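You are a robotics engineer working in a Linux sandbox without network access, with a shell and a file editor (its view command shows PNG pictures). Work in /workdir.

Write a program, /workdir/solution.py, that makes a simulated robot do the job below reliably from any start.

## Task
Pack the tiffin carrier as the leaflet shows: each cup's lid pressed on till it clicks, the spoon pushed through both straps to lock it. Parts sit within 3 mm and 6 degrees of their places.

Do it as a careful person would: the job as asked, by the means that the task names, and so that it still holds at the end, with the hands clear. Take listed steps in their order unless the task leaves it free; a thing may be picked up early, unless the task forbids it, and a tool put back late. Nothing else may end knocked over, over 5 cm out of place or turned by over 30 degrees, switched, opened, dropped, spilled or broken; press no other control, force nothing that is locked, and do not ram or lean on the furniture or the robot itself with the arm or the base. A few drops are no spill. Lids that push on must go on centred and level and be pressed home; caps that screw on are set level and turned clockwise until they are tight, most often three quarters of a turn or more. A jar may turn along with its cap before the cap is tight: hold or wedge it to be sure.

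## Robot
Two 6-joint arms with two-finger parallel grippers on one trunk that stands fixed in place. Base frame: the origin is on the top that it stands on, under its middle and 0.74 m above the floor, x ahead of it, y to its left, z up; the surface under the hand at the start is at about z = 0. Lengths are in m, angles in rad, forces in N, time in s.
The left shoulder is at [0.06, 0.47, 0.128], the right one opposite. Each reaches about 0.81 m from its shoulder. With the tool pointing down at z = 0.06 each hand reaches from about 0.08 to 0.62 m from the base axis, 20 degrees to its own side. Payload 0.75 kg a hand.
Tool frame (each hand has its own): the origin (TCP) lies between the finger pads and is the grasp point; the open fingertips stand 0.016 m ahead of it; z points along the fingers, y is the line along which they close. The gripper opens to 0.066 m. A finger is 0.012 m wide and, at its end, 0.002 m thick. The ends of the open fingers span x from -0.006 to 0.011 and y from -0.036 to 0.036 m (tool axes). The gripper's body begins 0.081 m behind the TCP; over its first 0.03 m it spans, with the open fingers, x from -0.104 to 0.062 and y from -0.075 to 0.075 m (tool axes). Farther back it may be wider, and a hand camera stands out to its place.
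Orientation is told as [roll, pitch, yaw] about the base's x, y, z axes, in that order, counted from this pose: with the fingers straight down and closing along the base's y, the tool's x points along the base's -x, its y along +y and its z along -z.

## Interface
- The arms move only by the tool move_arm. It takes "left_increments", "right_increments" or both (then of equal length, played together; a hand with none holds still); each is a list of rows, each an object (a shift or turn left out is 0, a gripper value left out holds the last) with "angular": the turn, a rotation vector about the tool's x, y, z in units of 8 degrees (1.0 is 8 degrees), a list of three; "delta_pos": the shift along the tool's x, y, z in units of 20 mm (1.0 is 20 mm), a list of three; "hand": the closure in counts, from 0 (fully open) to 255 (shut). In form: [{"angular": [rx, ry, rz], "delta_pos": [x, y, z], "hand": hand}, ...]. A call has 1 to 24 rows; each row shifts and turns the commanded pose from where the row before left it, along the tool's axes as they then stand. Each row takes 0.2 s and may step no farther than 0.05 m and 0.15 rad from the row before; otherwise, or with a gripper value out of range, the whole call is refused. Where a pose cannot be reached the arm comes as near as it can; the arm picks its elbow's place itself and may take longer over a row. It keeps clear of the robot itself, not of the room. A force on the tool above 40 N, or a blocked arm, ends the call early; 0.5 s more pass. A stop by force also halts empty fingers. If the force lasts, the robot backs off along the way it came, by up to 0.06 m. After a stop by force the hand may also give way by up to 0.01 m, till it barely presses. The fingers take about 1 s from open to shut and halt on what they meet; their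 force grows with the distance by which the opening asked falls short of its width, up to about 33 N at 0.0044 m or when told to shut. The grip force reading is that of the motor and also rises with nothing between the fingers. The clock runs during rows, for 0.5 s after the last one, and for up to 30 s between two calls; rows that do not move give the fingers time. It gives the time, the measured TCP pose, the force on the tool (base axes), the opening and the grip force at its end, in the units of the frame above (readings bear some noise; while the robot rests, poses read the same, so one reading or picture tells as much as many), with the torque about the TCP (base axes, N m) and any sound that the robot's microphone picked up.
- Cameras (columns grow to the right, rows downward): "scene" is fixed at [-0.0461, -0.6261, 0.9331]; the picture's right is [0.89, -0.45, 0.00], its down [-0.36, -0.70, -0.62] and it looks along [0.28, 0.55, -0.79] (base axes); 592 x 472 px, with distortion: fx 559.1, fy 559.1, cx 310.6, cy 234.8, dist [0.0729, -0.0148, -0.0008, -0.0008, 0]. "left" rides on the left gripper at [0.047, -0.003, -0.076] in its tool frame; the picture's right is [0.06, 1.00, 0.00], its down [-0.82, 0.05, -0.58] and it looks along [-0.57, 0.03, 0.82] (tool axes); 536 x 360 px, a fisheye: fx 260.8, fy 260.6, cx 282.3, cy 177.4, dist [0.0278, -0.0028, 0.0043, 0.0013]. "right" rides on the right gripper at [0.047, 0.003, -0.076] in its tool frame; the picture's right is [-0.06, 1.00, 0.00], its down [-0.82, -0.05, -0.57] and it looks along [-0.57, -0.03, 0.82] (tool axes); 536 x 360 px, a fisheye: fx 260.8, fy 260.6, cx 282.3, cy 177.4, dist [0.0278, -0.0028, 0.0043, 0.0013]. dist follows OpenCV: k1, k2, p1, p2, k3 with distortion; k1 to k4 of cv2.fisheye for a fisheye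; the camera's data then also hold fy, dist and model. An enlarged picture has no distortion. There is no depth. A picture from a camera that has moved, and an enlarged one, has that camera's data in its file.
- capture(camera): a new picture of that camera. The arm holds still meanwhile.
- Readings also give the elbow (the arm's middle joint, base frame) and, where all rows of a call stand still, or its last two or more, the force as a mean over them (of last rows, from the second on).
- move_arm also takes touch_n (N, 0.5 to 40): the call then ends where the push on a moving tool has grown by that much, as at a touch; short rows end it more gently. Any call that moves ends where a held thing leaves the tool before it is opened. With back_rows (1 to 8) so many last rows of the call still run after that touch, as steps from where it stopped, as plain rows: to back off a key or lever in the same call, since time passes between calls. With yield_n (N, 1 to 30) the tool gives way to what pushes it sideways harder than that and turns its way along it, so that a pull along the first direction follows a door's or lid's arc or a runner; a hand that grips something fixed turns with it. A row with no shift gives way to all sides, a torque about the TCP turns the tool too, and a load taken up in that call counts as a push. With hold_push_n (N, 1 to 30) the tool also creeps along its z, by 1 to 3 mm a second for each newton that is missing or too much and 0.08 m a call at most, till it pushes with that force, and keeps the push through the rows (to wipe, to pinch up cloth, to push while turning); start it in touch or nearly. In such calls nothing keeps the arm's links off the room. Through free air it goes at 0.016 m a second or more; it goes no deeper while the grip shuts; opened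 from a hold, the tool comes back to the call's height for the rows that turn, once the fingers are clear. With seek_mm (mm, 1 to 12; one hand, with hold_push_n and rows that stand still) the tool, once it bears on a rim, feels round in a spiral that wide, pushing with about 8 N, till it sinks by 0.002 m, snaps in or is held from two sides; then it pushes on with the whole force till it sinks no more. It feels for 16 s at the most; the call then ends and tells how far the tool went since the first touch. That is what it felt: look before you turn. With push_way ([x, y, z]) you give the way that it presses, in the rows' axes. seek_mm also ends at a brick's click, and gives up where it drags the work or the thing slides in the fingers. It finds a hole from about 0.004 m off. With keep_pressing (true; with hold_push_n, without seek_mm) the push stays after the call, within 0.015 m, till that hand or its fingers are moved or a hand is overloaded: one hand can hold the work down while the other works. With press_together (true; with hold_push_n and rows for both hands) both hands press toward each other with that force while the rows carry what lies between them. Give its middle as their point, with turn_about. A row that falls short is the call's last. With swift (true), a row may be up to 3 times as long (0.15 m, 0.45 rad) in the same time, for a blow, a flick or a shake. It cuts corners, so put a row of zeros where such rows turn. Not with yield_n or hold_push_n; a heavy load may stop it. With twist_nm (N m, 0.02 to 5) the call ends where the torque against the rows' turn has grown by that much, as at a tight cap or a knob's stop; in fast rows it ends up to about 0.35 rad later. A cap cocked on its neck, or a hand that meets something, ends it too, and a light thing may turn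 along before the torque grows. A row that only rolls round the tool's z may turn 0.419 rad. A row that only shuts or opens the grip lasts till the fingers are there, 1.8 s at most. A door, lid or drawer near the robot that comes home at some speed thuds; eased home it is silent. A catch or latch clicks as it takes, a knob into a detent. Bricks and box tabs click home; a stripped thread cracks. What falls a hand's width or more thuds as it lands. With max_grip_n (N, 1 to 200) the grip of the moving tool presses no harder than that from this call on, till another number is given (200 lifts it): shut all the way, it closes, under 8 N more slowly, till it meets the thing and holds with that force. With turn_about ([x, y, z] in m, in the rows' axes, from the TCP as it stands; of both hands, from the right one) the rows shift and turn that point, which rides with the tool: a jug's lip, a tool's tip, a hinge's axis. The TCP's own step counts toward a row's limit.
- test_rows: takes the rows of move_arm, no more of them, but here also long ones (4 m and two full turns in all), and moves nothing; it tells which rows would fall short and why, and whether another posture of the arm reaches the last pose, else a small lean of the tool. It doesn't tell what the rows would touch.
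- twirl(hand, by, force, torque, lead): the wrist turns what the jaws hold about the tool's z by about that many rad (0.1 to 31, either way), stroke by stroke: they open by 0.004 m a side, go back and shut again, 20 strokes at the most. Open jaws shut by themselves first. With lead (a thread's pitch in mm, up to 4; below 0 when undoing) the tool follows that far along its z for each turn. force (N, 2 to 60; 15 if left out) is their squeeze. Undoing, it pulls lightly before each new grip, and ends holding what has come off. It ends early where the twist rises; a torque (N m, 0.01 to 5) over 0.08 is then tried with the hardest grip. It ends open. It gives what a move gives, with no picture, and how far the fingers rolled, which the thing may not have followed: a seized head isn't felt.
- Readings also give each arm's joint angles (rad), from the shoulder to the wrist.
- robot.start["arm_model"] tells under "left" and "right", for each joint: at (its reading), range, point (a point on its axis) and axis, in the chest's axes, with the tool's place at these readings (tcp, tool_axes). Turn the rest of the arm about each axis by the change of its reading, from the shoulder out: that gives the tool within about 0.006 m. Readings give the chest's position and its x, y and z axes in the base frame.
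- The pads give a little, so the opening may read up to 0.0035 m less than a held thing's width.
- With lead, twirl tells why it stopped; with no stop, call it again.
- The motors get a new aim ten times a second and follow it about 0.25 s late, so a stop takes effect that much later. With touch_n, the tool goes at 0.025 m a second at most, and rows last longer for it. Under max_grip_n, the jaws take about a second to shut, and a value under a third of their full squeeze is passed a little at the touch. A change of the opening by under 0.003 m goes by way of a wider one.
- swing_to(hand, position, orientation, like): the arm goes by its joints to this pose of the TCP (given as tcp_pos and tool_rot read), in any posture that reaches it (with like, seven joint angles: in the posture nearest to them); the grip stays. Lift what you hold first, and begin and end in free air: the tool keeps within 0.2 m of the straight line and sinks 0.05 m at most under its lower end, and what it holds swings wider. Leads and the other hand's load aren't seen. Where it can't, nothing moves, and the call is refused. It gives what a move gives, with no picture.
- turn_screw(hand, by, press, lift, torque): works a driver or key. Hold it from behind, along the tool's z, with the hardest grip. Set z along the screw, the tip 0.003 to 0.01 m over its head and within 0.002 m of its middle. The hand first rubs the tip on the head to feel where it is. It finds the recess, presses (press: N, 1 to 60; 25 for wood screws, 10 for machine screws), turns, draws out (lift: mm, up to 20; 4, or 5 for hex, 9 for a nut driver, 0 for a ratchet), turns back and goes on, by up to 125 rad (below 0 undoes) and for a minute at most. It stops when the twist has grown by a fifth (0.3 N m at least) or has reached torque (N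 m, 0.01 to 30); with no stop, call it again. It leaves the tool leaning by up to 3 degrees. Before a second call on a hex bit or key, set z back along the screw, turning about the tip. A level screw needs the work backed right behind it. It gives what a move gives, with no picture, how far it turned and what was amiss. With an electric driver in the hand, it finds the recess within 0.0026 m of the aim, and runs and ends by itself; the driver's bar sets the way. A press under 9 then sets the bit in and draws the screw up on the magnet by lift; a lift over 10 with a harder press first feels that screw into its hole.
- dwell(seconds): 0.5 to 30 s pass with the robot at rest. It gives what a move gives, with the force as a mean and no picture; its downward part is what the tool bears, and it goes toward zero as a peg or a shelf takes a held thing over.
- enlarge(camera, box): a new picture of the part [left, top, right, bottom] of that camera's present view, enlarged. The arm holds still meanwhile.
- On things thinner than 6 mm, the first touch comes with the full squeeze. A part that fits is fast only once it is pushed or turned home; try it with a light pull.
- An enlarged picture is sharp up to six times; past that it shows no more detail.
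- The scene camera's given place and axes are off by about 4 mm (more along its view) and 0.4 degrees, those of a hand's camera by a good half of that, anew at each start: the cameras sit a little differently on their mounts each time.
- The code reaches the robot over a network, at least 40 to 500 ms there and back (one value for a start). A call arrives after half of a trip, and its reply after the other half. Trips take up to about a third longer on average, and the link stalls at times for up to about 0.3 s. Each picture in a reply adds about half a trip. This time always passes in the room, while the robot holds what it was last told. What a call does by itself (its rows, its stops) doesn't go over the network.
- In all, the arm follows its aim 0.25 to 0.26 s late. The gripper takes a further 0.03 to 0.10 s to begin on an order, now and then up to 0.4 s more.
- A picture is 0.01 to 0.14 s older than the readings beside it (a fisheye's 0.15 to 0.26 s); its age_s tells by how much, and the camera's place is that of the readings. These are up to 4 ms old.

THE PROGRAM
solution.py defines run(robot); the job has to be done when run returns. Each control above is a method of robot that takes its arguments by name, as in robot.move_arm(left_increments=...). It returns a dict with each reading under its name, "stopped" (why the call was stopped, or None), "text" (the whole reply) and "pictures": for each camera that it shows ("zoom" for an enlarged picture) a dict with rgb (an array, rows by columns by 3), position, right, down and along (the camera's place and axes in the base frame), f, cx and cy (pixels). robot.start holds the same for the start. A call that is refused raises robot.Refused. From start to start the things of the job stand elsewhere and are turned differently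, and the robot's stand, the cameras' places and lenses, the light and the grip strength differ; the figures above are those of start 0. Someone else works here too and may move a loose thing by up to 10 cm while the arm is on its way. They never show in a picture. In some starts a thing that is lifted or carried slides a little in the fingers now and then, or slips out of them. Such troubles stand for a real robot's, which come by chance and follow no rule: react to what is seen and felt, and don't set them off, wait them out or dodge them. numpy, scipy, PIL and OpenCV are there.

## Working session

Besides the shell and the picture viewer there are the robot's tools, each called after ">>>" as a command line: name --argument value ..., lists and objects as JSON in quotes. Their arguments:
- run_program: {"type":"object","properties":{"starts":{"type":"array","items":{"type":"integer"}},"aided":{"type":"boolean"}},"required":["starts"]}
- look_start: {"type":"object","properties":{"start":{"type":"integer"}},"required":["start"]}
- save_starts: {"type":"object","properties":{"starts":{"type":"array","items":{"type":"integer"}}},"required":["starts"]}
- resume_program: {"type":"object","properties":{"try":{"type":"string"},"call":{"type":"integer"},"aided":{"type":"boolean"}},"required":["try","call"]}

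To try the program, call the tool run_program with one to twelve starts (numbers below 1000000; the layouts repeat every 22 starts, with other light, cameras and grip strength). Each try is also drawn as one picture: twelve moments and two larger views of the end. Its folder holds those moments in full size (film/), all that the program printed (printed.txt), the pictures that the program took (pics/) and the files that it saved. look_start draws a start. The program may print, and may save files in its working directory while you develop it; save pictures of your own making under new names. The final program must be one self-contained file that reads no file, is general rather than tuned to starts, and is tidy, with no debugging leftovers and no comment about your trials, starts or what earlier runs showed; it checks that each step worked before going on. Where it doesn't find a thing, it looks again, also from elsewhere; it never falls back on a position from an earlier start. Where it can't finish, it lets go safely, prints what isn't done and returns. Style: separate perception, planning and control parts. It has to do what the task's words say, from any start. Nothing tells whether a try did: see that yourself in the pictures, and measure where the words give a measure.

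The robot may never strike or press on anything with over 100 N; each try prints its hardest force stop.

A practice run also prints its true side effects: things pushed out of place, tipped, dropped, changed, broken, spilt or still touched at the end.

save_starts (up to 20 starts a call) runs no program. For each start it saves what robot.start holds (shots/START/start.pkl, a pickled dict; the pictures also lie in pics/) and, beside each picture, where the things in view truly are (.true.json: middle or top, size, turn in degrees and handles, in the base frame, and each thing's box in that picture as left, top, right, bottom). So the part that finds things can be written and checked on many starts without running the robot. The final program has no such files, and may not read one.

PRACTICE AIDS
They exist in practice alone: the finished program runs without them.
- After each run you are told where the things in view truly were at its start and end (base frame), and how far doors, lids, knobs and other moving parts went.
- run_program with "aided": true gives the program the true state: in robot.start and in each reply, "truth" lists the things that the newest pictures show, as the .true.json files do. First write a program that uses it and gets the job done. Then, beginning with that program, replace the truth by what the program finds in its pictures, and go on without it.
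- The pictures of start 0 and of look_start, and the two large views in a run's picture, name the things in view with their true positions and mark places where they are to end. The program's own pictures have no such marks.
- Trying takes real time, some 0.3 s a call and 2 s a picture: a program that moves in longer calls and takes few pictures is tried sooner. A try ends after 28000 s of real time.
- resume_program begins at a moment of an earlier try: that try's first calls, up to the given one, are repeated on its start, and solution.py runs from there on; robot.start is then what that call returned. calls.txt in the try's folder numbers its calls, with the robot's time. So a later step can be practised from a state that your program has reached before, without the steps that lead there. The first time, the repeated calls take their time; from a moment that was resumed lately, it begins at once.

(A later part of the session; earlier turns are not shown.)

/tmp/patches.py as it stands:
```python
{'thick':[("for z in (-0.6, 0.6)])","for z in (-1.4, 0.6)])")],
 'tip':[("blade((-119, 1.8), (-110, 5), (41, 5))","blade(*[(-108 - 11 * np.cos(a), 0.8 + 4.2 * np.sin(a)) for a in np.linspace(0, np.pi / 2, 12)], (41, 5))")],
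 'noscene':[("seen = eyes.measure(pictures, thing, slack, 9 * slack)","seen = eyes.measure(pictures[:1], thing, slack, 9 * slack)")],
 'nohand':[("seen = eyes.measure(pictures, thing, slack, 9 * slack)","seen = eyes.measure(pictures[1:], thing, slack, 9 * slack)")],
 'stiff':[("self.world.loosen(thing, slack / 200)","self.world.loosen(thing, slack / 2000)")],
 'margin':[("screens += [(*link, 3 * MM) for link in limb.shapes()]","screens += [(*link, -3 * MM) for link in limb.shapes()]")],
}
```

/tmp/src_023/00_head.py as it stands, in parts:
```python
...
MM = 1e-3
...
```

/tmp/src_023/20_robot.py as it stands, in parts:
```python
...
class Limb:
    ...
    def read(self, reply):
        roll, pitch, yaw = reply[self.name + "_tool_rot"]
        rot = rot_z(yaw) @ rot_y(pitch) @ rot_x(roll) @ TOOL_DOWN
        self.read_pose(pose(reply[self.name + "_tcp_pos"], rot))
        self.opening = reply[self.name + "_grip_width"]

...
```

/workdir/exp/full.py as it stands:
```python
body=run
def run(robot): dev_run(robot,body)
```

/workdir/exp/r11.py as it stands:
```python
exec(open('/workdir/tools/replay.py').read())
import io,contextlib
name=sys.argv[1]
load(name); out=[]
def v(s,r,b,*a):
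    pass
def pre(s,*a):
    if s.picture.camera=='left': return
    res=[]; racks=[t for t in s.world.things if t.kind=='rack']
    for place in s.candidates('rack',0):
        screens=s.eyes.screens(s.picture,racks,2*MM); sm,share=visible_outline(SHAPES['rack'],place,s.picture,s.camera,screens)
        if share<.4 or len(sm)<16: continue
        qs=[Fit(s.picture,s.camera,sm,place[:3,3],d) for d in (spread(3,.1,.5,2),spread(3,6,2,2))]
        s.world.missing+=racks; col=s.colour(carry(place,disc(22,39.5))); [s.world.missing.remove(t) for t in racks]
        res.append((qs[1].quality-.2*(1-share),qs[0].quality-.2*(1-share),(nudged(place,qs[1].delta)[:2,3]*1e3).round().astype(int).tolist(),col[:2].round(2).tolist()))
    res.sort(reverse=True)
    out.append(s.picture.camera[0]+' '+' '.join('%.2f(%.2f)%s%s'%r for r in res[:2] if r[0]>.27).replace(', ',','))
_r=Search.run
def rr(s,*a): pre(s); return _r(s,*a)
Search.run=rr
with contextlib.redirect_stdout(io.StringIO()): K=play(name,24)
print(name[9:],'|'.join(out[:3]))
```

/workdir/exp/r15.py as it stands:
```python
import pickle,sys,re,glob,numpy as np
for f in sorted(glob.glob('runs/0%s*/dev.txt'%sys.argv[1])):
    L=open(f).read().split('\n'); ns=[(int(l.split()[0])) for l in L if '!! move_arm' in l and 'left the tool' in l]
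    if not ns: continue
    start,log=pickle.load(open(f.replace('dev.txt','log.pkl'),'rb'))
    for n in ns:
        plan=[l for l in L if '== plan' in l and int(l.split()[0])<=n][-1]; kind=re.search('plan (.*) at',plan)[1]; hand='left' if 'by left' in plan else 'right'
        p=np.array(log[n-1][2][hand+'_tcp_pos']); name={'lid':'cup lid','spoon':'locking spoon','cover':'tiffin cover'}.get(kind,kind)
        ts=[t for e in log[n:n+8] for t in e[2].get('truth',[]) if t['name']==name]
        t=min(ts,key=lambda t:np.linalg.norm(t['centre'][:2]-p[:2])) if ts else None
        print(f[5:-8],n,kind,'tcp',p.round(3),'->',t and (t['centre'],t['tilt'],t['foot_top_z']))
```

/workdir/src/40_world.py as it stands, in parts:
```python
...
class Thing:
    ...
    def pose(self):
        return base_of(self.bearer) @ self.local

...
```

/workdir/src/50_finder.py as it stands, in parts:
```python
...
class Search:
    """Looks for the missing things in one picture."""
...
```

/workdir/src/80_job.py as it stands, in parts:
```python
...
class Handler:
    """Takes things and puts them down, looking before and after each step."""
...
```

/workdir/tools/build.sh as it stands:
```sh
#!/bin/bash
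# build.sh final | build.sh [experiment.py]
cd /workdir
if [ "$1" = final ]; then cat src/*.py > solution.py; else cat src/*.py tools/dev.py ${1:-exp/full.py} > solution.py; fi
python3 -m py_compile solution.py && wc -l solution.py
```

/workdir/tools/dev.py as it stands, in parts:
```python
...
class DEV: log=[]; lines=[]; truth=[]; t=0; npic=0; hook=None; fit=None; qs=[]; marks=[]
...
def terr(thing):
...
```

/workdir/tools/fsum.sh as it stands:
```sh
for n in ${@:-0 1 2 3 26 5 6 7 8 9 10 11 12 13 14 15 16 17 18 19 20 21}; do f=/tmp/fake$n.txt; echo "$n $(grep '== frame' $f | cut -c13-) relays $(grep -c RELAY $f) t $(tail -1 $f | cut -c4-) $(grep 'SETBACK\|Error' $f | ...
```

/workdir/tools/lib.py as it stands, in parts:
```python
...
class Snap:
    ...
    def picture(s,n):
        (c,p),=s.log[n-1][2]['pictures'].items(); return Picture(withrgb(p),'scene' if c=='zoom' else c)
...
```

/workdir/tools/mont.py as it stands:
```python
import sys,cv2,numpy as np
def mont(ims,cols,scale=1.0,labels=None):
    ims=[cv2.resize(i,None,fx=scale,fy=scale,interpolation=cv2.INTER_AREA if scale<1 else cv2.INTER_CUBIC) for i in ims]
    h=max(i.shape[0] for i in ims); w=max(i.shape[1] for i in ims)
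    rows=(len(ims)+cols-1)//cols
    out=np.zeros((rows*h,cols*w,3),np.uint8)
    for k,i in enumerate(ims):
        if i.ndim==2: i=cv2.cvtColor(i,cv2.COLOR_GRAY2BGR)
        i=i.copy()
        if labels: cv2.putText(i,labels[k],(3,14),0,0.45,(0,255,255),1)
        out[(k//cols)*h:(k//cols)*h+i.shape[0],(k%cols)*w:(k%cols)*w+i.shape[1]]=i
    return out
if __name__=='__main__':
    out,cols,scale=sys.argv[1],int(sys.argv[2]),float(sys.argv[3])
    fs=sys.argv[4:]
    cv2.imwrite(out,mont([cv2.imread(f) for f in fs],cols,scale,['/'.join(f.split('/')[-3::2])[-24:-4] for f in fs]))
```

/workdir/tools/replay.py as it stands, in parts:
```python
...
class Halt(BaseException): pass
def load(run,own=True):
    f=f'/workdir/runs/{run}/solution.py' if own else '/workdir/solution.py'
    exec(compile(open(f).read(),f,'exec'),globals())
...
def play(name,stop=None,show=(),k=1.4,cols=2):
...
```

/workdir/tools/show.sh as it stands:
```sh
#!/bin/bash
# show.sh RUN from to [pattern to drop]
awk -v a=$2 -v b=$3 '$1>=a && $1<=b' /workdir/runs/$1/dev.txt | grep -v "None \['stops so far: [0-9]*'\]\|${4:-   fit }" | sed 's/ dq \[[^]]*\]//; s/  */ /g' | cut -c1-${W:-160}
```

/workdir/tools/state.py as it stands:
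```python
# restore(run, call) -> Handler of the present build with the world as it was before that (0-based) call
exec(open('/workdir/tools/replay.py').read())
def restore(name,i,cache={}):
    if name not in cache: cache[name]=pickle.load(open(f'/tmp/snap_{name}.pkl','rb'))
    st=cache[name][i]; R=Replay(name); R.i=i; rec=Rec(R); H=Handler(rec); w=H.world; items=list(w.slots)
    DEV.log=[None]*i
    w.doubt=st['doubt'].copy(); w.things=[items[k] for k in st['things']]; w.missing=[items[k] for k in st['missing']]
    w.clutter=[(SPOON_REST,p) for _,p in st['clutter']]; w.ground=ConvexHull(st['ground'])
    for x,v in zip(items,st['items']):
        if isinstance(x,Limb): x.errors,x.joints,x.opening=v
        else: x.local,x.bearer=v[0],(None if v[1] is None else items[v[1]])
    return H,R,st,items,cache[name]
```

```bash
cd /workdir; export OMP_NUM_THREADS=1 OPENBLAS_NUM_THREADS=1; sed -i "s/^{'thick'/{'t24':[(\"for z in (-0.6, 0.6)])\",\"for z in (-1.8, 0.6)])\")],'t30':[(\"for z in (-0.6, 0.6)])\",\"for z in (-2.4, 0.6)])\")],'s24':[(\"for z in (-0.6, 0.6)])\",\"for z in (-1.2, 1.2)])\")],'thick'/" /tmp/patches.py;  time (printf '%s\n' t24 t30 s24 "thick margin" "thick stiff" "t24 margin" "t24 stiff" "t24 stiff margin" | timeout 550 xargs -P2 -I{} -d'\n' env X={} python3 exp/r16.py $(cat /tmp/R) 2>&1 | tail -20)
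```

```text
t24 mean [0.03, 0.31, -0.13] sd [0.93, 0.88, 1.19] z [-3.   0.2 -0.4  0.   1.5 -0.3  2.1  1.  -1.4  1.3  0.3 -0.9 -1.6 -1.3 -0.7  1.  -1.  -0.  -0.4  0.8]
t30 mean [0.11, 0.52, 0.19] sd [0.93, 0.8, 0.92] z [-0.7  0.4  1.1  0.1  2.  -1.1  1.3  1.2 -0.7  1.2  0.9 -1.2  0.3 -0.2  0.2 -0.6 -1.2 -0.3 -0.   1.1]
thick margin mean [0.09, 0.17, -0.01] sd [0.93, 0.93, 1.03] z [-0.7  0.2 -0.   0.7  1.7 -1.1  0.1  0.8  0.5  0.6  0.5 -1.   0.  -2.9 -1.3  1.1 -0.6  0.9 -0.3  0.7]
s24 mean [0.12, -0.14, -0.5] sd [0.96, 0.91, 1.19] z [-2.2 -0.5 -0.2 -0.1  1.  -1.1  0.4  0.5 -1.2  0.1 -0.5 -1.3 -0.4 -4.4 -0.3  1.3 -0.8  0.4 -0.5  0. ]
thick stiff mean [-0.19, 0.48, 0.16] sd [1.49, 1.04, 1.25] z [-1.1  0.2  0.1  0.2  1.7 -3.   1.7  2.3 -0.8  0.5  0.4 -0.7 -0.  -1.7 -0.9  0.9  0.8  1.1 -0.2  1.8]
t24 margin mean [0.08, 0.22, -0.16] sd [0.95, 0.94, 1.29] z [-3.   0.   0.3  0.   1.8 -1.3  1.4  1.1 -0.5  1.   0.7 -0.9 -1.8 -2.6 -0.5  0.9 -1.1  0.7 -0.5  0.9]
t24 stiff mean [0.23, 0.26, -0.38] sd [1.02, 0.88, 1.69] z [-3.3  0.3  0.4 -0.1  1.6 -4.7  1.6  1.2  0.2  1.   0.7 -0.6 -1.8 -3.5 -0.4  0.9 -0.8 -1.  -0.2  0.9]
t24 stiff margin mean [0.01, 0.17, -0.16] sd [0.96, 0.9, 1.26] z [-2.9  0.4  0.6 -0.1  1.8 -0.9  1.3  1.2 -0.7  0.9  0.1 -0.6 -1.7 -3.  -0.5  1.  -0.9  0.1 -0.1  0.8]
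real	5m1.920s
user	9m47.576s
sys	0m7.395s
```

```bash
cd /workdir; cat > /tmp/e.py <<'E'
import sys; sys.path.insert(0,'tools'); from sub import sub
sub('10',"for z in (-0.6, 0.6)])","for z in (-2.4, 0.6)])")
sub('60',"184.7 * MM","185.2 * MM")
E
python3 /tmp/e.py; tools/build.sh; head -30 tools/survey_check.py; cat > exp/r17.py <<'E'
# replays the survey of logged tries with the present build
exec(open('/workdir/tools/replay.py').read())
import io,contextlib
for name in sys.argv[1:]:
    load(name,False); sc={}
    _v=Search.verify
    def v(s,kind,*a):
        r=_v(s,kind,*a)
        if kind in('spoon','rack') and len(a)>1: sc.setdefault(kind,[]).append('%s%.2f'%(s.picture.camera[0],r.score))
        return r
    Search.verify=v
    def halt(*a): raise Halt()
    Handler.pick=halt
    with contextlib.redirect_stdout(io.StringIO()): K=play(name,60)
    w=K['P'].world; T={t.kind:t for t in w.things}
    print(name,len(DEV.log),'missing',[t.kind for t in w.missing],sc,'rack' in T and (T['rack'].pose()[:2,3]*1e3).round(),'spoon' in T and terr(T['spoon']),flush=True)
E
export OMP_NUM_THREADS=1 OPENBLAS_NUM_THREADS=1; ls runs | grep '^02[134]' | xargs -P2 -n4 python3 exp/r17.py
```

```text
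2356 solution.py
# offline survey on cached pictures: missing and wrong things after each picture
exec(open('/workdir/exp/f1.py').read().split("def one")[0])
def one(s):
    d=SV(s); w,e=setup(d); T=Tracker(e); out=[]
    def st():
        bad=[]
        for t in w.known():
            if t.kind in("rack","leaflet","lid"): continue
            dist,yaw=label(d,t.kind,t.pose())
            if dist>28 or (t.kind not in ROUND and abs(yaw)>8): bad.append('%s:%d/%d'%(t.kind,dist,yaw))
        out.append('m%d'%len(w.missing)+(str(bad) if bad else ''))
    T.take_stock(Picture(d['mosaic'],'scene')); st()
    n=len(d['views'])
    for k in ([0,4,5,3,2]+[k for k in range(n) if k not in (0,4,5,3,2)] if s<40 else range(min(n,6))):
        if len(out)>3 and not [t for t in w.missing if t.kind!="rack"]: break
        rep,name,data=d['views'][k]
        for l in w.limbs.values(): l.read(rep); w.unsettle(l,np.full(6,.002))
        pic=Picture(data,name); e.check_mount(pic); e.align(pic); T.take_stock(pic); st()
    if s<40: pickle.dump(dict(start=d['start'],things=[(t.kind,t.pose()) for t in w.things]),open(f'/tmp/world{s}.pkl','wb'))
    sp=w.loose('spoon')
    print(s,[t.kind for t in w.missing],'z %.1f'%(sp[0].pose()[2,3]*1e3) if sp else '',' '.join(out),flush=True)
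if __name__=='__main__': Pool(2).map(one,[int(a) for a in sys.argv[1:]] or LAY+[44,45,51,57,61,62,63,64,47,56,65,66],1)
021_start67 23 missing ['rack'] {'spoon': ['s0.37']} False err [ 2.2  8.  -1. ] yaw 0.1 tilt 0.5/0
021_start73 24 missing [] {'spoon': ['s0.37'], 'rack': ['r0.33']} [ 222. -480.] err [13.3 -5.6 -5. ] yaw 0.1 tilt 1.0/0
021_start68 23 missing ['rack'] {'spoon': ['s0.09']} False err [ 8.3  2.3 -1. ] yaw 0.2 tilt 0.9/0
021_start80 40 missing [] {'spoon': ['s0.19'], 'rack': ['r0.35']} [ 207. -373.] err [-15.3  -5.7   0.1] yaw 0.9 tilt 0.5/0
021_start71 24 missing [] {'spoon': ['s0.35'], 'rack': ['r0.30']} [ 218. -472.] err [ 4.5  2.7 -1.1] yaw 0.1 tilt 0.7/0
021_start82 21 missing [] {'spoon': ['s0.29'], 'rack': ['s0.27']} [ 213. -315.] err [-1.9  8.2 -3.9] yaw 0.7 tilt 0.8/0
021_start72 24 missing [] {'spoon': ['s0.35'], 'rack': ['r0.22']} [ 214. -478.] err [ 2.1 -9.1  0.2] yaw -0.8 tilt 0.9/0
021_start84 24 missing [] {'spoon': ['s0.34'], 'rack': ['r0.30']} [ 214. -471.] err [ 3.2  1.8 -3.8] yaw -0.1 tilt 0.9/0
023_start102 24 missing [] {'spoon': ['s0.36'], 'rack': ['r0.43']} [ 216. -376.] err [ 1.2 -8.3 -2. ] yaw 0.1 tilt 0.3/0
023_start96 21 missing [] {'spoon': ['s0.37'], 'rack': ['r0.30']} [ 212. -331.] err [ -3.4 -12.7   0.3] yaw -0.3 tilt 0.5/0
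023_start107 23 missing ['rack'] {'spoon': ['s0.37']} False err [ 4.8  2.9 -2.1] yaw -0.6 tilt 0.5/0
023_start99 21 missing [] {'rack': ['s0.53'], 'spoon': ['s0.38']} [ 214. -310.] err [-1.9 12.1 -1.9] yaw 0.4 tilt 0.5/0
024_start110 21 missing [] {'spoon': ['s0.34'], 'rack': ['s0.07']} [ 216. -470.] err [ 1.5  1.5 -1.6] yaw 0.2 tilt 0.6/0
023_start93 24 missing [] {'spoon': ['s0.39'], 'rack': ['r0.47']} [ 214. -464.] err [-0.7  9.4 -3.1] yaw 0.6 tilt 0.7/0
024_start111 21 missing [] {'spoon': ['s0.35'], 'rack': ['s0.16']} [ 229. -563.] err [16.   8.  -1.1] yaw -0.8 tilt 0.4/0
023_start94 24 missing [] {'spoon': ['s0.34'], 'rack': ['r0.24']} [ 205. -483.] err [ -8.7 -12.8   0.2] yaw -0.1 tilt 0.5/0
024_start115 24 missing [] {'spoon': ['s0.32'], 'rack': ['r0.37']} [ 221. -469.] err [9.1 2.5 1.3] yaw -0.2 tilt 0.3/0
024_start121 21 missing [] {'rack': ['s0.32'], 'spoon': ['s0.28']} [ 215. -317.] err [-1.5  5.3 -0.9] yaw 0.4 tilt 0.5/0
024_start116 24 missing [] {'spoon': ['s0.32'], 'rack': ['r0.35']} [ 217. -471.] err [ 1.5  2.1 -1.8] yaw -0.0 tilt 0.6/0
024_start124 23 missing [] {'spoon': ['s0.34'], 'rack': ['s0.24']} [ 217. -371.] err [ 5.1 -2.  -0.5] yaw -0.2 tilt 0.5/0
024_start117 24 missing [] {'spoon': ['s0.29'], 'rack': ['r0.31']} [ 219. -467.] err [ 7.  10.9 -3.3] yaw -0.3 tilt 0.3/0
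024_start126 21 missing [] {'spoon': ['s0.34'], 'rack': ['s0.09']} [ 229. -272.] err [18.8 -0.6 -3. ] yaw 0.2 tilt 0.1/0
024_start118 21 missing [] {'rack': ['s0.51'], 'spoon': ['s0.31']} [ 215. -312.] err [ 3.6 11.8 -2.5] yaw -0.0 tilt 0.4/0
024_start128 24 missing [] {'spoon': ['s0.29'], 'rack': ['r0.28']} [ 212. -475.] err [-0.5  0.1 -3.8] yaw -0.2 tilt 0.3/0
024_start127 49 missing [] {'rack': ['s0.32'], 'spoon': ['s0.29']} [ 206. -573.] err [-9.  -4.6  0.6] yaw 0.3 tilt 0.3/0
024_start129 24 missing [] {'spoon': ['s0.41'], 'rack': ['r0.20']} [ 223. -470.] err [10.7  7.2 -2.2] yaw -0.5 tilt 0.3/0
```

```bash
cd /workdir; export OMP_NUM_THREADS=1 OPENBLAS_NUM_THREADS=1; for r in 021_start67 021_start68 023_start107; do python3 exp/r11.py $r; python3 -c "
import pickle; s,l=pickle.load(open('runs/$r/log.pkl','rb')); print([e[0][:3] for e in l[:27]])"; done
```

```text
67 s |r |r 0.55(0.56)[217,-568][0.24,0.34] 0.45(0.41)[238,-533][0.25,0.37]
['swi', 'mov', 'swi', 'mov', 'mov', 'enl', 'enl', 'enl', 'enl', 'enl', 'enl', 'enl', 'enl', 'enl', 'swi', 'mov', 'cap', 'swi', 'mov', 'mov', 'cap', 'swi', 'mov', 'cap', 'swi', 'mov', 'swi']
68 s |r |r 0.40(0.36)[213,-478][0.24,0.35] 0.40(0.36)[274,-449][-0.16,0.18]
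['swi', 'mov', 'swi', 'mov', 'mov', 'enl', 'enl', 'enl', 'enl', 'enl', 'enl', 'enl', 'enl', 'enl', 'swi', 'mov', 'cap', 'swi', 'mov', 'mov', 'cap', 'swi', 'mov', 'cap', 'swi', 'mov', 'mov']
107 s 0.70(0.71)[214,-471][nan,nan]|r 
['swi', 'mov', 'swi', 'mov', 'mov', 'enl', 'enl', 'enl', 'enl', 'enl', 'enl', 'enl', 'enl', 'enl', 'swi', 'mov', 'cap', 'swi', 'mov', 'mov', 'cap', 'swi', 'mov', 'mov', 'swi', 'mov', 'mov']
```

```bash
cd /workdir; export OMP_NUM_THREADS=1 OPENBLAS_NUM_THREADS=1; timeout 500 python3 tools/fake.py > /tmp/fake.out 2>&1; bash tools/fsum.sh | cut -c1-150 | tail -30; tools/build.sh
```

```text
0  frame [370. 163.] 13 relays 6 t   1240 cpu 23 
1  frame [362.  55.] 87 relays 6 t   1404 cpu 32 
2  frame [376. 152.] 81 relays 5 t   1191 cpu 22 
3  frame [352. 290.] 69 relays 1 t    927 cpu 16 
26  frame [375. 248.] 75 relays 2 t   1039 cpu 18 
5  frame [371. 100.] 83 relays 6 t   1282 cpu 26 
6  frame [184. 151.] 79 relays 4 t   1130 cpu 24 
7  frame [385. 104.] 68 relays 7 t   1328 cpu 28 
8  frame [386. 268.] -53 relays 3 t   1084 cpu 37 
9  frame [400. 203.] -87 relays 2 t   1023 cpu 19 
10  frame [370. 128.] -84 relays 6 t   1281 cpu 24 
11  frame [429. 279.] 20 relays 3 t   1075 cpu 30 
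12  frame [201. 302.] 9 relays 1 t    925 cpu 16 
13  frame [354. 149.] 80 relays 5 t   1195 cpu 21 
14  frame [381. 227.] 87 relays 2 t   1033 cpu 19 
15  frame [363. 229.] -81 relays 2 t   1003 cpu 17 
16  frame [475. 286.] -67 relays 1 t    936 cpu 17 
17  frame [389.  77.] -86 relays 8 t   1486 cpu 38 
18  frame [347. 121.] -87 relays 8 t   1406 cpu 30 
19  frame [367. 136.] 63 relays 4 t   1146 cpu 22 
20  frame [273. 150.] 4 relays 3 t   1069 cpu 24 
21  frame [183. 318.] 3 relays 1 t    920 cpu 18 
2356 solution.py
```

>>> run_program --starts '[140,143,133,137,138,141,144,145,146,147,153,135]' --aided true

```text
start 140: the program ran to its end; ended at 1149 s after 923 calls; force stops 0; side effects: none; picture: runs/025_start140/film.png
truly, at the start (base frame, m): tiffin frame middle [0.383, 0.27, 0.102], turned -53.0 degrees; rice tier middle [0.256, 0.53, 0.031], turned 52.0 degrees; empty tier middle [0.441, 0.478, 0.031], turned -97.0 degrees; pickle cup middle [0.162, 0.343, 0.016], turned -113.0 degrees; pickle cup middle [0.528, 0.171, 0.016], turned -102.0 degrees; pickle cup middle [0.361, 0.086, 0.016], turned -174.0 degrees; empty tier middle [0.545, 0.723, 0.031], turned 79.0 degrees; chutney cup middle [0.009, 0.109, 0.016], turned 2.0 degrees; chutney cup middle [0.11, 0.227, 0.016], turned 6.0 degrees; chutney cup middle [0.56, 0.269, 0.016], turned -72.0 degrees; tiffin cover middle [0.192, 0.768, 0.025], turned -17.0 degrees; locking spoon middle [0.5, -0.002, 0.013], turned -90.0 degrees; cup lid middle [0.327, -0.05, 0.01], turned -68.0 degrees; cup lid middle [0.414, -0.081, 0.01], turned -20.0 degrees; cup lid middle [0.567, 0.016, 0.01], turned -90.0 degrees; cup lid middle [0.231, -0.092, 0.01], turned 144.0 degrees
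truly, at the end (base frame, m): tiffin frame middle [0.384, 0.27, 0.102], turned -52.0 degrees; rice tier middle [0.383, 0.271, 0.036], turned -52.0 degrees; empty tier middle [0.383, 0.271, 0.092], turned 128.0 degrees; empty tier middle [0.383, 0.271, 0.148], turned 128.0 degrees; tiffin cover middle [0.384, 0.271, 0.198], turned -52.0 degrees; locking spoon middle [0.366, 0.294, 0.186], turned 128.0 degrees; parts board middle [0.33, -0.875, 0.008], turned -90.0 degrees; outer burner cap middle [0.367, -0.875, 0.023], turned -90.0 degrees; priming dish middle [0.367, -0.787, 0.015], turned -90.0 degrees
lid: it is not where it was
spoon: the arm stopped in row 7 (right hand): the held thing left the tool; the commanded pose is now the measured one
spoon: it has slipped out of the fingers
spoon: the arm stopped in row 7 (right hand): the held thing left the tool; the commanded pose is now the measured one
spoon: it has slipped out of the fingers
spoon: the arm stopped in row 10 (right hand): the held thing left the tool; the commanded pose is now the measured one
spoon: it has slipped out of the fingers
cover: the arm stopped in row 10 (left hand): the held thing left the tool; the commanded pose is now the measured one
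cover: it has slipped out of the fingers

start 143: the program ran to its end; ended at 1261 s after 1032 calls; force stops 0; side effects: none; picture: runs/025_start143/film.png
truly, at the start (base frame, m): tiffin frame middle [0.429, 0.28, 0.102], turned 20.0 degrees; rice tier middle [0.258, 0.454, 0.031], turned 177.0 degrees; empty tier middle [0.431, 0.513, 0.031], turned -99.0 degrees; pickle cup middle [0.263, 0.308, 0.016], turned -65.0 degrees; pickle cup middle [0.242, 0.159, 0.016], turned -145.0 degrees; pickle cup middle [0.692, 0.025, 0.016], turned -35.0 degrees; empty tier middle [0.508, 0.746, 0.031], turned -145.0 degrees; chutney cup middle [0.248, 0.058, 0.016], turned -91.0 degrees; chutney cup middle [0.181, 0.304, 0.016], turned 95.0 degrees; chutney cup middle [0.103, 0.031, 0.016], turned -153.0 degrees; tiffin cover middle [0.317, 0.72, 0.025], turned 81.0 degrees; locking spoon middle [0.505, 0.0, 0.013], turned -92.0 degrees; cup lid middle [0.237, -0.025, 0.01], turned 180.0 degrees; cup lid middle [0.169, -0.108, 0.01], turned -60.0 degrees; cup lid middle [0.357, 0.101, 0.01], turned 79.0 degrees; cup lid middle [0.365, 0.015, 0.01], turned -9.0 degrees
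truly, at the end (base frame, m): tiffin frame middle [0.434, 0.279, 0.102], turned 10.0 degrees; rice tier middle [0.435, 0.279, 0.036], turned -170.0 degrees; empty tier middle [0.436, 0.278, 0.092], turned -170.0 degrees; empty tier middle [0.435, 0.279, 0.148], turned 9.0 degrees; tiffin cover middle [0.435, 0.279, 0.198], turned 10.0 degrees; locking spoon middle [0.405, 0.273, 0.182], turned -170.0 degrees; parts board middle [0.33, -0.875, 0.008], turned -90.0 degrees; outer burner cap middle [0.367, -0.875, 0.023], turned -90.0 degrees; priming dish middle [0.367, -0.787, 0.015], turned -90.0 degrees
spoon: it does not go in

start 133: the program ran to its end; ended at 1619 s after 1112 calls; force stops 0; side effects: none; picture: runs/025_start133/film.png
truly, at the start (base frame, m): tiffin frame middle [0.363, 0.063, 0.102], turned -93.0 degrees; rice tier middle [0.089, 0.133, 0.031], turned 179.0 degrees; empty tier middle [0.383, 0.236, 0.031], turned -92.0 degrees; pickle cup middle [0.412, -0.071, 0.016], turned 112.0 degrees; pickle cup middle [0.271, -0.094, 0.016], turned -165.0 degrees; pickle cup middle [0.643, -0.293, 0.016], turned -34.0 degrees; empty tier middle [0.629, 0.401, 0.031], turned 155.0 degrees; chutney cup middle [0.23, 0.117, 0.016], turned 173.0 degrees; chutney cup middle [0.433, -0.172, 0.016], turned -175.0 degrees; chutney cup middle [0.516, 0.01, 0.016], turned 88.0 degrees; tiffin cover middle [0.164, 0.316, 0.025], turned 172.0 degrees; locking spoon middle [0.5, -0.253, 0.013], turned -90.0 degrees; cup lid middle [0.138, -0.23, 0.01], turned 130.0 degrees; cup lid middle [0.125, 0.011, 0.01], turned -156.0 degrees; cup lid middle [0.239, -0.248, 0.01], turned -88.0 degrees; cup lid middle [0.209, -0.374,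 0.01], turned -105.0 degrees
truly, at the end (base frame, m): tiffin frame middle [0.362, 0.064, 0.102], turned -93.0 degrees; rice tier middle [0.362, 0.065, 0.036], turned -93.0 degrees; empty tier middle [0.362, 0.064, 0.092], turned 87.0 degrees; empty tier middle [0.363, 0.065, 0.148], turned 87.0 degrees; tiffin cover middle [0.362, 0.064, 0.198], turned 87.0 degrees; locking spoon middle [0.364, 0.093, 0.182], turned 87.0 degrees; cooker leg middle [0.215, -0.622, 0.106], turned -90.0 degrees; pump plunger middle [0.215, -0.674, 0.046], turned -90.0 degrees; cooker leg middle [0.215, -0.57, 0.106], turned -90.0 degrees; cooker tank middle [0.37, -0.84, 0.057], turned -90.0 degrees; cooker leg middle [0.219, -0.522, 0.106], turned -95.0 degrees
chutney cup: there is no free way for the arm
chutney cup: there is no free way for the arm
chutney cup: there is no free way for the arm

start 137: the program ran to its end; ended at 1684 s after 1072 calls; force stops 0; side effects: none; picture: runs/025_start137/film.png
truly, at the start (base frame, m): tiffin frame middle [0.375, 0.106, 0.102], turned -97.0 degrees; rice tier middle [0.167, 0.317, 0.031], turned -114.0 degrees; empty tier middle [0.382, 0.304, 0.031], turned -17.0 degrees; pickle cup middle [0.206, 0.104, 0.016], turned -53.0 degrees; pickle cup middle [0.106, 0.115, 0.016], turned -103.0 degrees; pickle cup middle [0.534, 0.104, 0.016], turned -138.0 degrees; empty tier middle [0.51, 0.534, 0.031], turned -2.0 degrees; chutney cup middle [0.136, -0.109, 0.016], turned 62.0 degrees; chutney cup middle [0.327, -0.078, 0.016], turned -171.0 degrees; chutney cup middle [0.536, -0.026, 0.016], turned -84.0 degrees; tiffin cover middle [0.246, 0.609, 0.025], turned 139.0 degrees; locking spoon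 middle [0.478, -0.214, 0.013], turned -104.0 degrees; cup lid middle [0.238, -0.147, 0.01], turned 97.0 degrees; cup lid middle [0.242, -0.001, 0.01], turned 79.0 degrees; cup lid middle [0.632, -0.122, 0.01], turned -93.0 degrees; cup lid middle [0.325, -0.2, 0.01], turned -98.0 degrees
truly, at the end (base frame, m): tiffin frame middle [0.376, 0.106, 0.102], turned -97.0 degrees; rice tier middle [0.377, 0.105, 0.036], turned 83.0 degrees; empty tier middle [0.377, 0.105, 0.092], turned 83.0 degrees; empty tier middle [0.377, 0.106, 0.148], turned -97.0 degrees; tiffin cover middle [0.377, 0.106, 0.198], turned 83.0 degrees; locking spoon middle [0.38, 0.135, 0.182], turned 83.0 degrees; cooker tank middle [0.37, -0.74, 0.057], turned -90.0 degrees; priming dish middle [0.367, -0.937, 0.015], turned -90.0 degrees; parts board middle [0.33, -1.025, 0.008], turned -90.0 degrees; cooker leg middle [0.22, -0.527, 0.106], turned -101.0 degrees; outer burner cap middle [0.367, -1.025, 0.023], turned -90.0 degrees

start 138: the program ran to its end; ended at 1256 s after 783 calls; force stops 6, the hardest at 40 N; side effects: none; picture: runs/025_start138/film.png
truly, at the start (base frame, m): tiffin frame middle [0.186, 0.154, 0.102], turned 79.0 degrees; rice tier middle [0.187, 0.343, 0.031], turned 1.0 degrees; empty tier middle [0.369, 0.312, 0.031], turned 79.0 degrees; pickle cup middle [0.25, 0.02, 0.016], turned -88.0 degrees; pickle cup middle [0.437, 0.167, 0.016], turned 75.0 degrees; pickle cup middle [0.309, -0.143, 0.016], turned -69.0 degrees; empty tier middle [0.471, 0.537, 0.031], turned 171.0 degrees; chutney cup middle [0.221, -0.113, 0.016], turned 54.0 degrees; chutney cup middle [0.5, 0.063, 0.016], turned -49.0 degrees; chutney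 cup middle [0.454, -0.034, 0.016], turned 91.0 degrees; tiffin cover middle [0.253, 0.604, 0.025], turned 162.0 degrees; locking spoon middle [0.517, -0.154, 0.013], turned -92.0 degrees; cup lid middle [0.091, -0.138, 0.01], turned 76.0 degrees; cup lid middle [0.717, -0.162, 0.01], turned -72.0 degrees; cup lid middle [0.369, 0.069, 0.01], turned 34.0 degrees; cup lid middle [0.175, -0.213, 0.01], turned -67.0 degrees
truly, at the end (base frame, m): tiffin frame middle [0.186, 0.154, 0.102], turned 79.0 degrees; rice tier middle [0.186, 0.153, 0.036], turned -102.0 degrees; empty tier middle [0.187, 0.154, 0.092], turned 79.0 degrees; empty tier middle [0.186, 0.155, 0.148], turned 79.0 degrees; chutney cup middle [0.153, 0.164, 0.139], turned -52.0 degrees; chutney cup middle [0.197, 0.123, 0.139], turned -68.0 degrees; chutney cup middle [0.208, 0.18, 0.139], turned 172.0 degrees; tiffin cover middle [0.253, 0.604, 0.025], turned 162.0 degrees; locking spoon middle [0.517, -0.154, 0.013], turned -92.0 degrees; cup lid middle [0.693, -0.138, 0.01], turned -66.0 degrees; cup lid middle [0.197, 0.123, 0.16], turned 103.0 degrees; cup lid middle [0.153, 0.164, 0.16], turned -32.0 degrees; cooker tank middle [0.37, -0.74, 0.057], turned -90.0 degrees; priming dish middle [0.367, -0.937, 0.015], turned -90.0 degrees; parts board middle [0.33, -1.025, 0.008], turned -90.0 degrees; cooker leg middle [0.22, -0.526, 0.106], turned -101.0 degrees
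lid: the arm stopped in row 4 (right hand): the force on the tool passed its limit at 40 N (the readings are from after the stop); the commanded pose is now the measured one
lid: the arm stopped in row 3 (right hand): the force on the tool passed its limit at 40 N (the readings are from after the stop); the commanded pose is now the measured one
lid: the arm stopped in row 3 (right hand): the force on the tool passed its limit at 40 N (the readings are from after the stop); the commanded pose is now the measured one
lid: the arm stopped in row 4 (right hand): the force on the tool passed its limit at 40 N (the readings are from after the stop); the commanded pose is now the measured one
Not finished: the lid could not be brought to its place. Not packed: lid, cover, spoon.

start 141: the program ran to its end; ended at 1159 s after 928 calls; force stops 0; side effects: none; picture: runs/025_start141/film.png
truly, at the start (base frame, m): tiffin frame middle [0.399, 0.203, 0.102], turned -87.0 degrees; rice tier middle [0.28, 0.418, 0.031], turned -82.0 degrees; empty tier middle [0.448, 0.431, 0.031], turned 93.0 degrees; pickle cup middle [0.12, 0.315, 0.016], turned -58.0 degrees; pickle cup middle [0.527, 0.166, 0.016], turned -129.0 degrees; pickle cup middle [0.598, -0.067, 0.016], turned 66.0 degrees; empty tier middle [0.454, 0.641, 0.031], turned 166.0 degrees; chutney cup middle [0.44, 0.017, 0.016], turned -4.0 degrees; chutney cup middle [0.322, 0.06, 0.016], turned -114.0 degrees; chutney cup middle [0.149, 0.088, 0.016], turned 52.0 degrees; tiffin cover middle [0.08, 0.625, 0.025], turned -93.0 degrees; locking spoon middle [0.509, -0.069, 0.013], turned -90.0 degrees; cup lid middle [0.24, 0.049, 0.01], turned -96.0 degrees; cup lid middle [0.26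, 0.227, 0.01], turned 35.0 degrees; cup lid middle [0.329, -0.06, 0.01], turned -85.0 degrees; cup lid middle [0.147, -0.167, 0.01], turned -14.0 degrees
truly, at the end (base frame, m): tiffin frame middle [0.407, 0.214, 0.102], turned -87.0 degrees; rice tier middle [0.407, 0.216, 0.036], turned -87.0 degrees; empty tier middle [0.407, 0.215, 0.092], turned -87.0 degrees; empty tier middle [0.407, 0.214, 0.148], turned 93.0 degrees; tiffin cover middle [0.407, 0.216, 0.198], turned -88.0 degrees; locking spoon middle [0.406, 0.244, 0.182], turned 93.0 degrees; parts board middle [0.33, -0.925, 0.008], turned -90.0 degrees; outer burner cap middle [0.367, -0.925, 0.023], turned -90.0 degrees; priming dish middle [0.367, -0.837, 0.015], turned -90.0 degrees
rice tier: it is not where it was

start 144: the program ran to its end; ended at 1376 s after 860 calls; force stops 0; side effects: none; picture: runs/025_start144/film.png
truly, at the start (base frame, m): tiffin frame middle [0.197, 0.304, 0.102], turned 10.0 degrees; rice tier middle [0.252, 0.537, 0.031], turned -86.0 degrees; empty tier middle [0.446, 0.546, 0.031], turned -88.0 degrees; pickle cup middle [0.24, 0.118, 0.016], turned -32.0 degrees; pickle cup middle [0.285, 0.014, 0.016], turned 52.0 degrees; pickle cup middle [0.502, 0.351, 0.016], turned 90.0 degrees; empty tier middle [0.544, 0.723, 0.031], turned 8.0 degrees; chutney cup middle [0.395, -0.002, 0.016], turned -98.0 degrees; chutney cup middle [0.417, 0.151, 0.016], turned 5.0 degrees; chutney cup middle [0.367, 0.386, 0.016], turned -91.0 degrees; tiffin cover middle [0.316, 0.795, 0.025], turned -111.0 degrees; locking spoon middle [0.513, 0.021, 0.013], turned -88.0 degrees; cup lid middle [0.088, 0.086, 0.01], turned -55.0 degrees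; cup lid middle [0.464, 0.235, 0.01], turned 132.0 degrees; cup lid middle [0.337, 0.116, 0.01], turned 66.0 degrees; cup lid middle [0.194, 0.011, 0.01], turned -115.0 degrees
truly, at the end (base frame, m): tiffin frame middle [0.197, 0.305, 0.102], turned 10.0 degrees; rice tier middle [0.198, 0.304, 0.036], turned -170.0 degrees; empty tier middle [0.197, 0.304, 0.092], turned -169.0 degrees; empty tier middle [0.197, 0.305, 0.148], turned 10.0 degrees; tiffin cover middle [0.196, 0.304, 0.198], turned -170.0 degrees; locking spoon middle [0.169, 0.299, 0.186], turned -170.0 degrees; parts board middle [0.33, -0.825, 0.008], turned -90.0 degrees; outer burner cap middle [0.367, -0.825, 0.023], turned -90.0 degrees; priming dish middle [0.367, -0.737, 0.015], turned -90.0 degrees
rice tier: it is not where it was
lid: it did not click
spoon: the fingers missed it
spoon: the arm stopped in row 1 (right hand): the held thing left the tool; the commanded pose is now the measured one
spoon: the fingers missed it
spoon: the fingers missed it
spoon: the fingers missed it
spoon: the arm stopped in row 14 (right hand): the held thing left the tool; the commanded pose is now the measured one
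spoon: it has slipped out of the fingers

start 145: the program ran to its end; ended at 1685 s after 1083 calls; force stops 0; side effects: none; picture: runs/025_start145/film.png
truly, at the start (base frame, m): tiffin frame middle [0.358, 0.153, 0.102], turned -99.0 degrees; rice tier middle [0.235, 0.341, 0.031], turned 158.0 degrees; empty tier middle [0.16, 0.142, 0.031], turned 74.0 degrees; pickle cup middle [0.282, -0.005, 0.016], turned -79.0 degrees; pickle cup middle [0.129, -0.021, 0.016], turned 164.0 degrees; pickle cup middle [0.533, 0.04, 0.016], turned -122.0 degrees; empty tier middle [0.464, 0.356, 0.031], turned -18.0 degrees; chutney cup middle [0.225, -0.282, 0.016], turned -154.0 degrees; chutney cup middle [0.352, -0.099, 0.016], turned 80.0 degrees; chutney cup middle [0.422, 0.009, 0.016], turned 103.0 degrees; tiffin cover middle [0.284, 0.539, 0.025], turned 15.0 degrees; locking spoon middle [0.508, -0.156, 0.013], turned -88.0 degrees; cup lid middle [0.407, -0.298, 0.01], turned -103.0 degrees; cup lid middle [0.251, -0.086, 0.01], turned 73.0 degrees; cup lid middle [0.399, -0.193, 0.01], turned -104.0 degrees; cup lid middle [0.125, -0.224, 0.01], turned 37.0 degrees
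truly, at the end (base frame, m): tiffin frame middle [0.358, 0.153, 0.102], turned -99.0 degrees; rice tier middle [0.358, 0.153, 0.036], turned 81.0 degrees; empty tier middle [0.359, 0.153, 0.092], turned 81.0 degrees; empty tier middle [0.358, 0.154, 0.148], turned -99.0 degrees; tiffin cover middle [0.358, 0.154, 0.198], turned 81.0 degrees; locking spoon middle [0.363, 0.181, 0.182], turned 81.0 degrees; cooker tank middle [0.37, -0.74, 0.057], turned -90.0 degrees; priming dish middle [0.367, -0.937, 0.015], turned -90.0 degrees; cooker leg middle [0.21, -0.527, 0.106], turned -101.0 degrees; parts board middle [0.33, -1.025, 0.008], turned -90.0 degrees; pump plunger middle [0.215, -0.574, 0.046], turned -90.0 degrees; outer burner cap middle [0.367, -1.025, 0.023], turned -90.0 degrees

start 146: the program ran to its end; ended at 1419 s after 995 calls; force stops 0; side effects: none; picture: runs/025_start146/film.png
truly, at the start (base frame, m): tiffin frame middle [0.374, 0.233, 0.102], turned -93.0 degrees; rice tier middle [0.177, 0.313, 0.031], turned 172.0 degrees; empty tier middle [0.412, 0.424, 0.031], turned -87.0 degrees; pickle cup middle [0.153, -0.002, 0.016], turned -128.0 degrees; pickle cup middle [0.41, 0.108, 0.016], turned -163.0 degrees; pickle cup middle [0.09, 0.151, 0.016], turned 51.0 degrees; empty tier middle [0.491, 0.688, 0.031], turned 29.0 degrees; chutney cup middle [0.239, 0.201, 0.016], turned 127.0 degrees; chutney cup middle [0.317, -0.003, 0.016], turned -91.0 degrees; chutney cup middle [0.278, 0.102, 0.016], turned 136.0 degrees; tiffin cover middle [0.204, 0.638, 0.025], turned 102.0 degrees; locking spoon middle [0.572, -0.052, 0.013], turned -57.0 degrees; cup lid middle [0.245, -0.084, 0.01], turned -90.0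 degrees; cup lid middle [0.053, -0.09, 0.01], turned 15.0 degrees; cup lid middle [0.435, -0.024, 0.01], turned -26.0 degrees; cup lid middle [0.149, -0.154, 0.01], turned -60.0 degrees
truly, at the end (base frame, m): tiffin frame middle [0.364, 0.24, 0.102], turned -98.0 degrees; rice tier middle [0.364, 0.241, 0.036], turned 55.0 degrees; empty tier middle [0.364, 0.241, 0.092], turned -99.0 degrees; empty tier middle [0.364, 0.24, 0.148], turned -98.0 degrees; tiffin cover middle [0.363, 0.24, 0.198], turned 82.0 degrees; locking spoon middle [0.368, 0.268, 0.182], turned 82.0 degrees; parts board middle [0.33, -0.925, 0.008], turned -90.0 degrees; outer burner cap middle [0.367, -0.925, 0.023], turned -90.0 degrees; priming dish middle [0.367, -0.837, 0.015], turned -90.0 degrees; tiffin leaflet middle [0.673, 0.349, 0.133], turned -92.0 degrees
cover: the arm stopped in row 9 (left hand): the held thing left the tool; the commanded pose is now the measured one
cover: it has slipped out of the fingers

start 147: the program ran to its end; ended at 1189 s after 962 calls; force stops 0; side effects: none; picture: runs/025_start147/film.png
truly, at the start (base frame, m): tiffin frame middle [0.36, 0.237, 0.102], turned -81.0 degrees; rice tier middle [0.246, 0.468, 0.031], turned -19.0 degrees; empty tier middle [0.455, 0.462, 0.031], turned -89.0 degrees; pickle cup middle [0.259, -0.072, 0.016], turned 106.0 degrees; pickle cup middle [0.502, 0.248, 0.016], turned -128.0 degrees; pickle cup middle [0.195, 0.153, 0.016], turned 55.0 degrees; empty tier middle [0.482, 0.656, 0.031], turned 175.0 degrees; chutney cup middle [0.149, 0.246, 0.016], turned 130.0 degrees; chutney cup middle [0.163, -0.027, 0.016], turned 8.0 degrees; chutney cup middle [0.143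, 0.061, 0.016], turned -177.0 degrees; tiffin cover middle [0.275, 0.662, 0.025], turned 88.0 degrees; locking spoon middle [0.513, -0.074, 0.013], turned -90.0 degrees; cup lid middle [0.307, 0.092, 0.01], turned -105.0 degrees; cup lid middle [0.413, -0.023, 0.01], turned 84.0 degrees; cup lid middle [0.625, -0.029, 0.01], turned -76.0 degrees; cup lid middle [0.531, 0.126, 0.01], turned 95.0 degrees
truly, at the end (base frame, m): tiffin frame middle [0.364, 0.208, 0.102], turned -79.0 degrees; rice tier middle [0.364, 0.208, 0.036], turned -79.0 degrees; empty tier middle [0.365, 0.208, 0.092], turned -79.0 degrees; empty tier middle [0.364, 0.209, 0.148], turned 101.0 degrees; tiffin cover middle [0.364, 0.208, 0.198], turned 100.0 degrees; locking spoon middle [0.359, 0.237, 0.182], turned 101.0 degrees; parts board middle [0.33, -0.925, 0.008], turned -90.0 degrees; outer burner cap middle [0.367, -0.925, 0.023], turned -90.0 degrees; priming dish middle [0.367, -0.837, 0.015], turned -90.0 degrees
empty tier: its lugs are elsewhere than they seemed
cover: the arm stopped in row 10 (left hand): the held thing left the tool; the commanded pose is now the measured one
cover: it has slipped out of the fingers
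spoon: the frame has been moved

start 153: the program ran to its end; ended at 1177 s after 829 calls; force stops 0; side effects: none; picture: runs/025_start153/film.png
truly, at the start (base frame, m): tiffin frame middle [0.18, 0.315, 0.102], turned -177.0 degrees; rice tier middle [0.327, 0.548, 0.031], turned -108.0 degrees; empty tier middle [0.501, 0.441, 0.031], turned 94.0 degrees; pickle cup middle [0.341, 0.362, 0.016], turned 162.0 degrees; pickle cup middle [0.41, 0.107, 0.016], turned -135.0 degrees; pickle cup middle [0.33, 0.231, 0.016], turned -167.0 degrees; empty tier middle [0.569, 0.705, 0.031], turned 119.0 degrees; chutney cup middle [0.418, 0.017, 0.016], turned -3.0 degrees; chutney cup middle [0.212, 0.136, 0.016], turned 177.0 degrees; chutney cup middle [0.424, 0.258, 0.016], turned -145.0 degrees; tiffin cover middle [0.365, 0.779, 0.025], turned 28.0 degrees; locking spoon middle [0.5, 0.048, 0.013], turned -90.0 degrees; cup lid middle [0.119, 0.057, 0.01], turned -178.0 degrees; cup lid middle [0.286, 0.044, 0.01], turned -125.0 degrees; cup lid middle [0.547, 0.232, 0.01], turned 157.0 degrees; cup lid middle [0.415, -0.079, 0.01], turned -160.0 degrees
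truly, at the end (base frame, m): tiffin frame middle [0.18, 0.316, 0.102], turned -178.0 degrees; rice tier middle [0.181, 0.316, 0.036], turned -178.0 degrees; empty tier middle [0.181, 0.317, 0.092], turned -177.0 degrees; empty tier middle [0.182, 0.316, 0.148], turned -177.0 degrees; tiffin cover middle [0.182, 0.317, 0.198], turned 2.0 degrees; locking spoon middle [0.152, 0.316, 0.182], turned -178.0 degrees; parts board middle [0.33, -0.825, 0.008], turned -90.0 degrees; outer burner cap middle [0.367, -0.825, 0.023], turned -90.0 degrees; priming dish middle [0.367, -0.737, 0.015], turned -90.0 degrees
rice tier: its lugs are elsewhere than they seemed
pickle cup: the arm stopped in row 12 (left hand): the held thing left the tool; the commanded pose is now the measured one
pickle cup: it has slipped out of the fingers
lid: it is not where it was

start 135: the program ran to its end; ended at 1171 s after 920 calls; force stops 0; side effects: none; picture: runs/025_start135/film.png
truly, at the start (base frame, m): tiffin frame middle [0.346, 0.289, 0.102], turned 69.0 degrees; rice tier middle [0.268, 0.53, 0.031], turned -72.0 degrees; empty tier middle [0.465, 0.478, 0.031], turned 8.0 degrees; pickle cup middle [0.178, 0.176, 0.016], turned 20.0 degrees; pickle cup middle [0.268, 0.15, 0.016], turned -91.0 degrees; pickle cup middle [0.491, 0.307, 0.016], turned -55.0 degrees; empty tier middle [0.549, 0.724, 0.031], turned 51.0 degrees; chutney cup middle [0.173, 0.274, 0.016], turned -29.0 degrees; chutney cup middle [0.294, 0.035, 0.016], turned 75.0 degrees; chutney cup middle [0.417, 0.134, 0.016], turned 115.0 degrees; tiffin cover middle [0.28, 0.727, 0.025], turned -156.0 degrees; locking spoon middle [0.541, 0.074, 0.013], turned -95.0 degrees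; cup lid middle [0.243, -0.079, 0.01], turned 1.0 degrees; cup lid middle [0.447, 0.044, 0.01], turned 69.0 degrees; cup lid middle [0.465, -0.074, 0.01], turned -99.0 degrees; cup lid middle [0.07, 0.11, 0.01], turned -105.0 degrees
truly, at the end (base frame, m): tiffin frame middle [0.347, 0.29, 0.102], turned 69.0 degrees; rice tier middle [0.348, 0.291, 0.036], turned 69.0 degrees; empty tier middle [0.347, 0.29, 0.092], turned -111.0 degrees; empty tier middle [0.346, 0.289, 0.148], turned -111.0 degrees; tiffin cover middle [0.347, 0.289, 0.198], turned -111.0 degrees; locking spoon middle [0.357, 0.318, 0.182], turned 69.0 degrees; parts board middle [0.33, -0.875, 0.008], turned -90.0 degrees; outer burner cap middle [0.367, -0.875, 0.023], turned -90.0 degrees; priming dish middle [0.367, -0.787, 0.015], turned -90.0 degrees
```

```bash
cd /workdir; W=170 tools/show.sh 025_start146 20 85 'fit \|see frame\|see .* cup\|see lid\|see cover\|see empty' | head -50; python3 exp/r15.py 25
```

```text
 20 42 mv r [ 360 -330 310] miss [-0.4 -0. -0.5] F [1.4, 0.0, 1.4]
 23 48 mv r [ 280 -421 311] miss [ 0.1 -0.8 1. ] F [4.2, 0.9, 1.9]
 27 58 mv l [240 270 310] miss [0. 0.2 0.5] F [2.6, -2.2, 3.5]
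 39 69 mv l [359 250 310] miss [-0.8 -0.3 -0.1] F [-1.1, 1.2, -2.0]
 52 82 mv l [250 450 309] miss [-0.5 0.5 -0.7] F [-0.1, 1.5, -2.0]
 64 92 mv l [301 470 310] miss [0.8 0.2 0.2] F [1.4, 0.2, 1.5]
 65 94 grip 5.0 -> 6.3 0.1
 68 99 mv r [ 360 -330 309] miss [ 0. 0.4 -0.9] F [-2.3, -1.5, -3.4]
 69 100 grip 5.0 -> 5.7 0.1
 70 100 == plan rice tier at [176. 304.] by left cost 0.4/0.0 w 3 lean 0 cpu 0
 73 110 mv r [ 61 -880 309] miss [ 0.8 -0.2 -1. ] F [0.1, 4.2, -6.7]
 75 114 mv l [145 231 133] miss [-0.3 -0.9 1. ] F [0.6, -4.6, 4.6]
 76 117 grip 66.0 -> 65.9 0.1
 77 117 see rice tier True n 189 q l75/l78 sur 2 [-0.1 0. 0. ] [ 0. -0. -0.1] err [-1.5 -8.9 0. ] yaw 21.8 tilt 0.0/0
 78 120 mv l [193 243 89] miss [-0.2 -0.5 0.3] F [0.2, 1.1, -2.2]
 79 120 see rice tier True n 214 q l79/l78 sur 4 [ 0.1 -0. -0. ] [ 0. -0. -0.] err [-1.5 -8.9 0. ] yaw 21.8 tilt 0.0/0
 80 122 mv l [194 245 65] miss [0.1 1. 0.4] F [-3.9, 7.2, -1.7]
 81 124 mv l [194 243 62] miss [ 0.2 -0.5 -0. ] F [-3.0, 3.1, -1.0]
 82 125 grip 0.0 -> 2.7 24.7
 83 127 mv l [194 243 100] miss [-0.1 -0.1 -2. ] F [-0.2, 1.1, -8.8]
 84 127 see rice tier True n 100 q l93/l92 sur 2 [ 5.1 -1.3 -1.9] [-1.8 -0.9 -2.2] err [-1.9 -8. 0.6] yaw 23.5 tilt 1.8/2
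025_start140 674 spoon tcp [ 0.594 -0.164  0.12 ] -> ([0.688, -0.097, 0.002], 1, [-0.004, 0.007])
025_start140 687 spoon tcp [ 0.638 -0.136  0.054] -> ([0.7, -0.089, 0.002], 1, [-0.004, 0.007])
025_start140 707 spoon tcp [ 0.61  -0.151  0.157] -> ([0.671, -0.058, 0.003], 180, [0.0, 0.006])
025_start140 829 cover tcp [0.428 0.419 0.282] -> ([0.426, 0.419, 0.025], 0, [0.0, 0.05])
025_start144 742 spoon tcp [ 0.511 -0.033  0.031] -> ([0.489, 0.032, 0.018], 9, [-0.003, 0.039])
025_start144 795 spoon tcp [0.209 0.01  0.202] -> ([0.293, 0.044, 0.003], 180, [0.0, 0.006])
025_start146 841 cover tcp [0.208 0.64  0.268] -> ([0.203, 0.644, 0.025], 0, [0.0, 0.05])
025_start147 758 cover tcp [0.278 0.664 0.278] -> ([0.273, 0.661, 0.025], 0, [0.0, 0.05])
025_start153 225 pickle cup tcp [0.415 0.139 0.281] -> ([0.561, 0.351, 0.016], 0, [0.0, 0.032])
```

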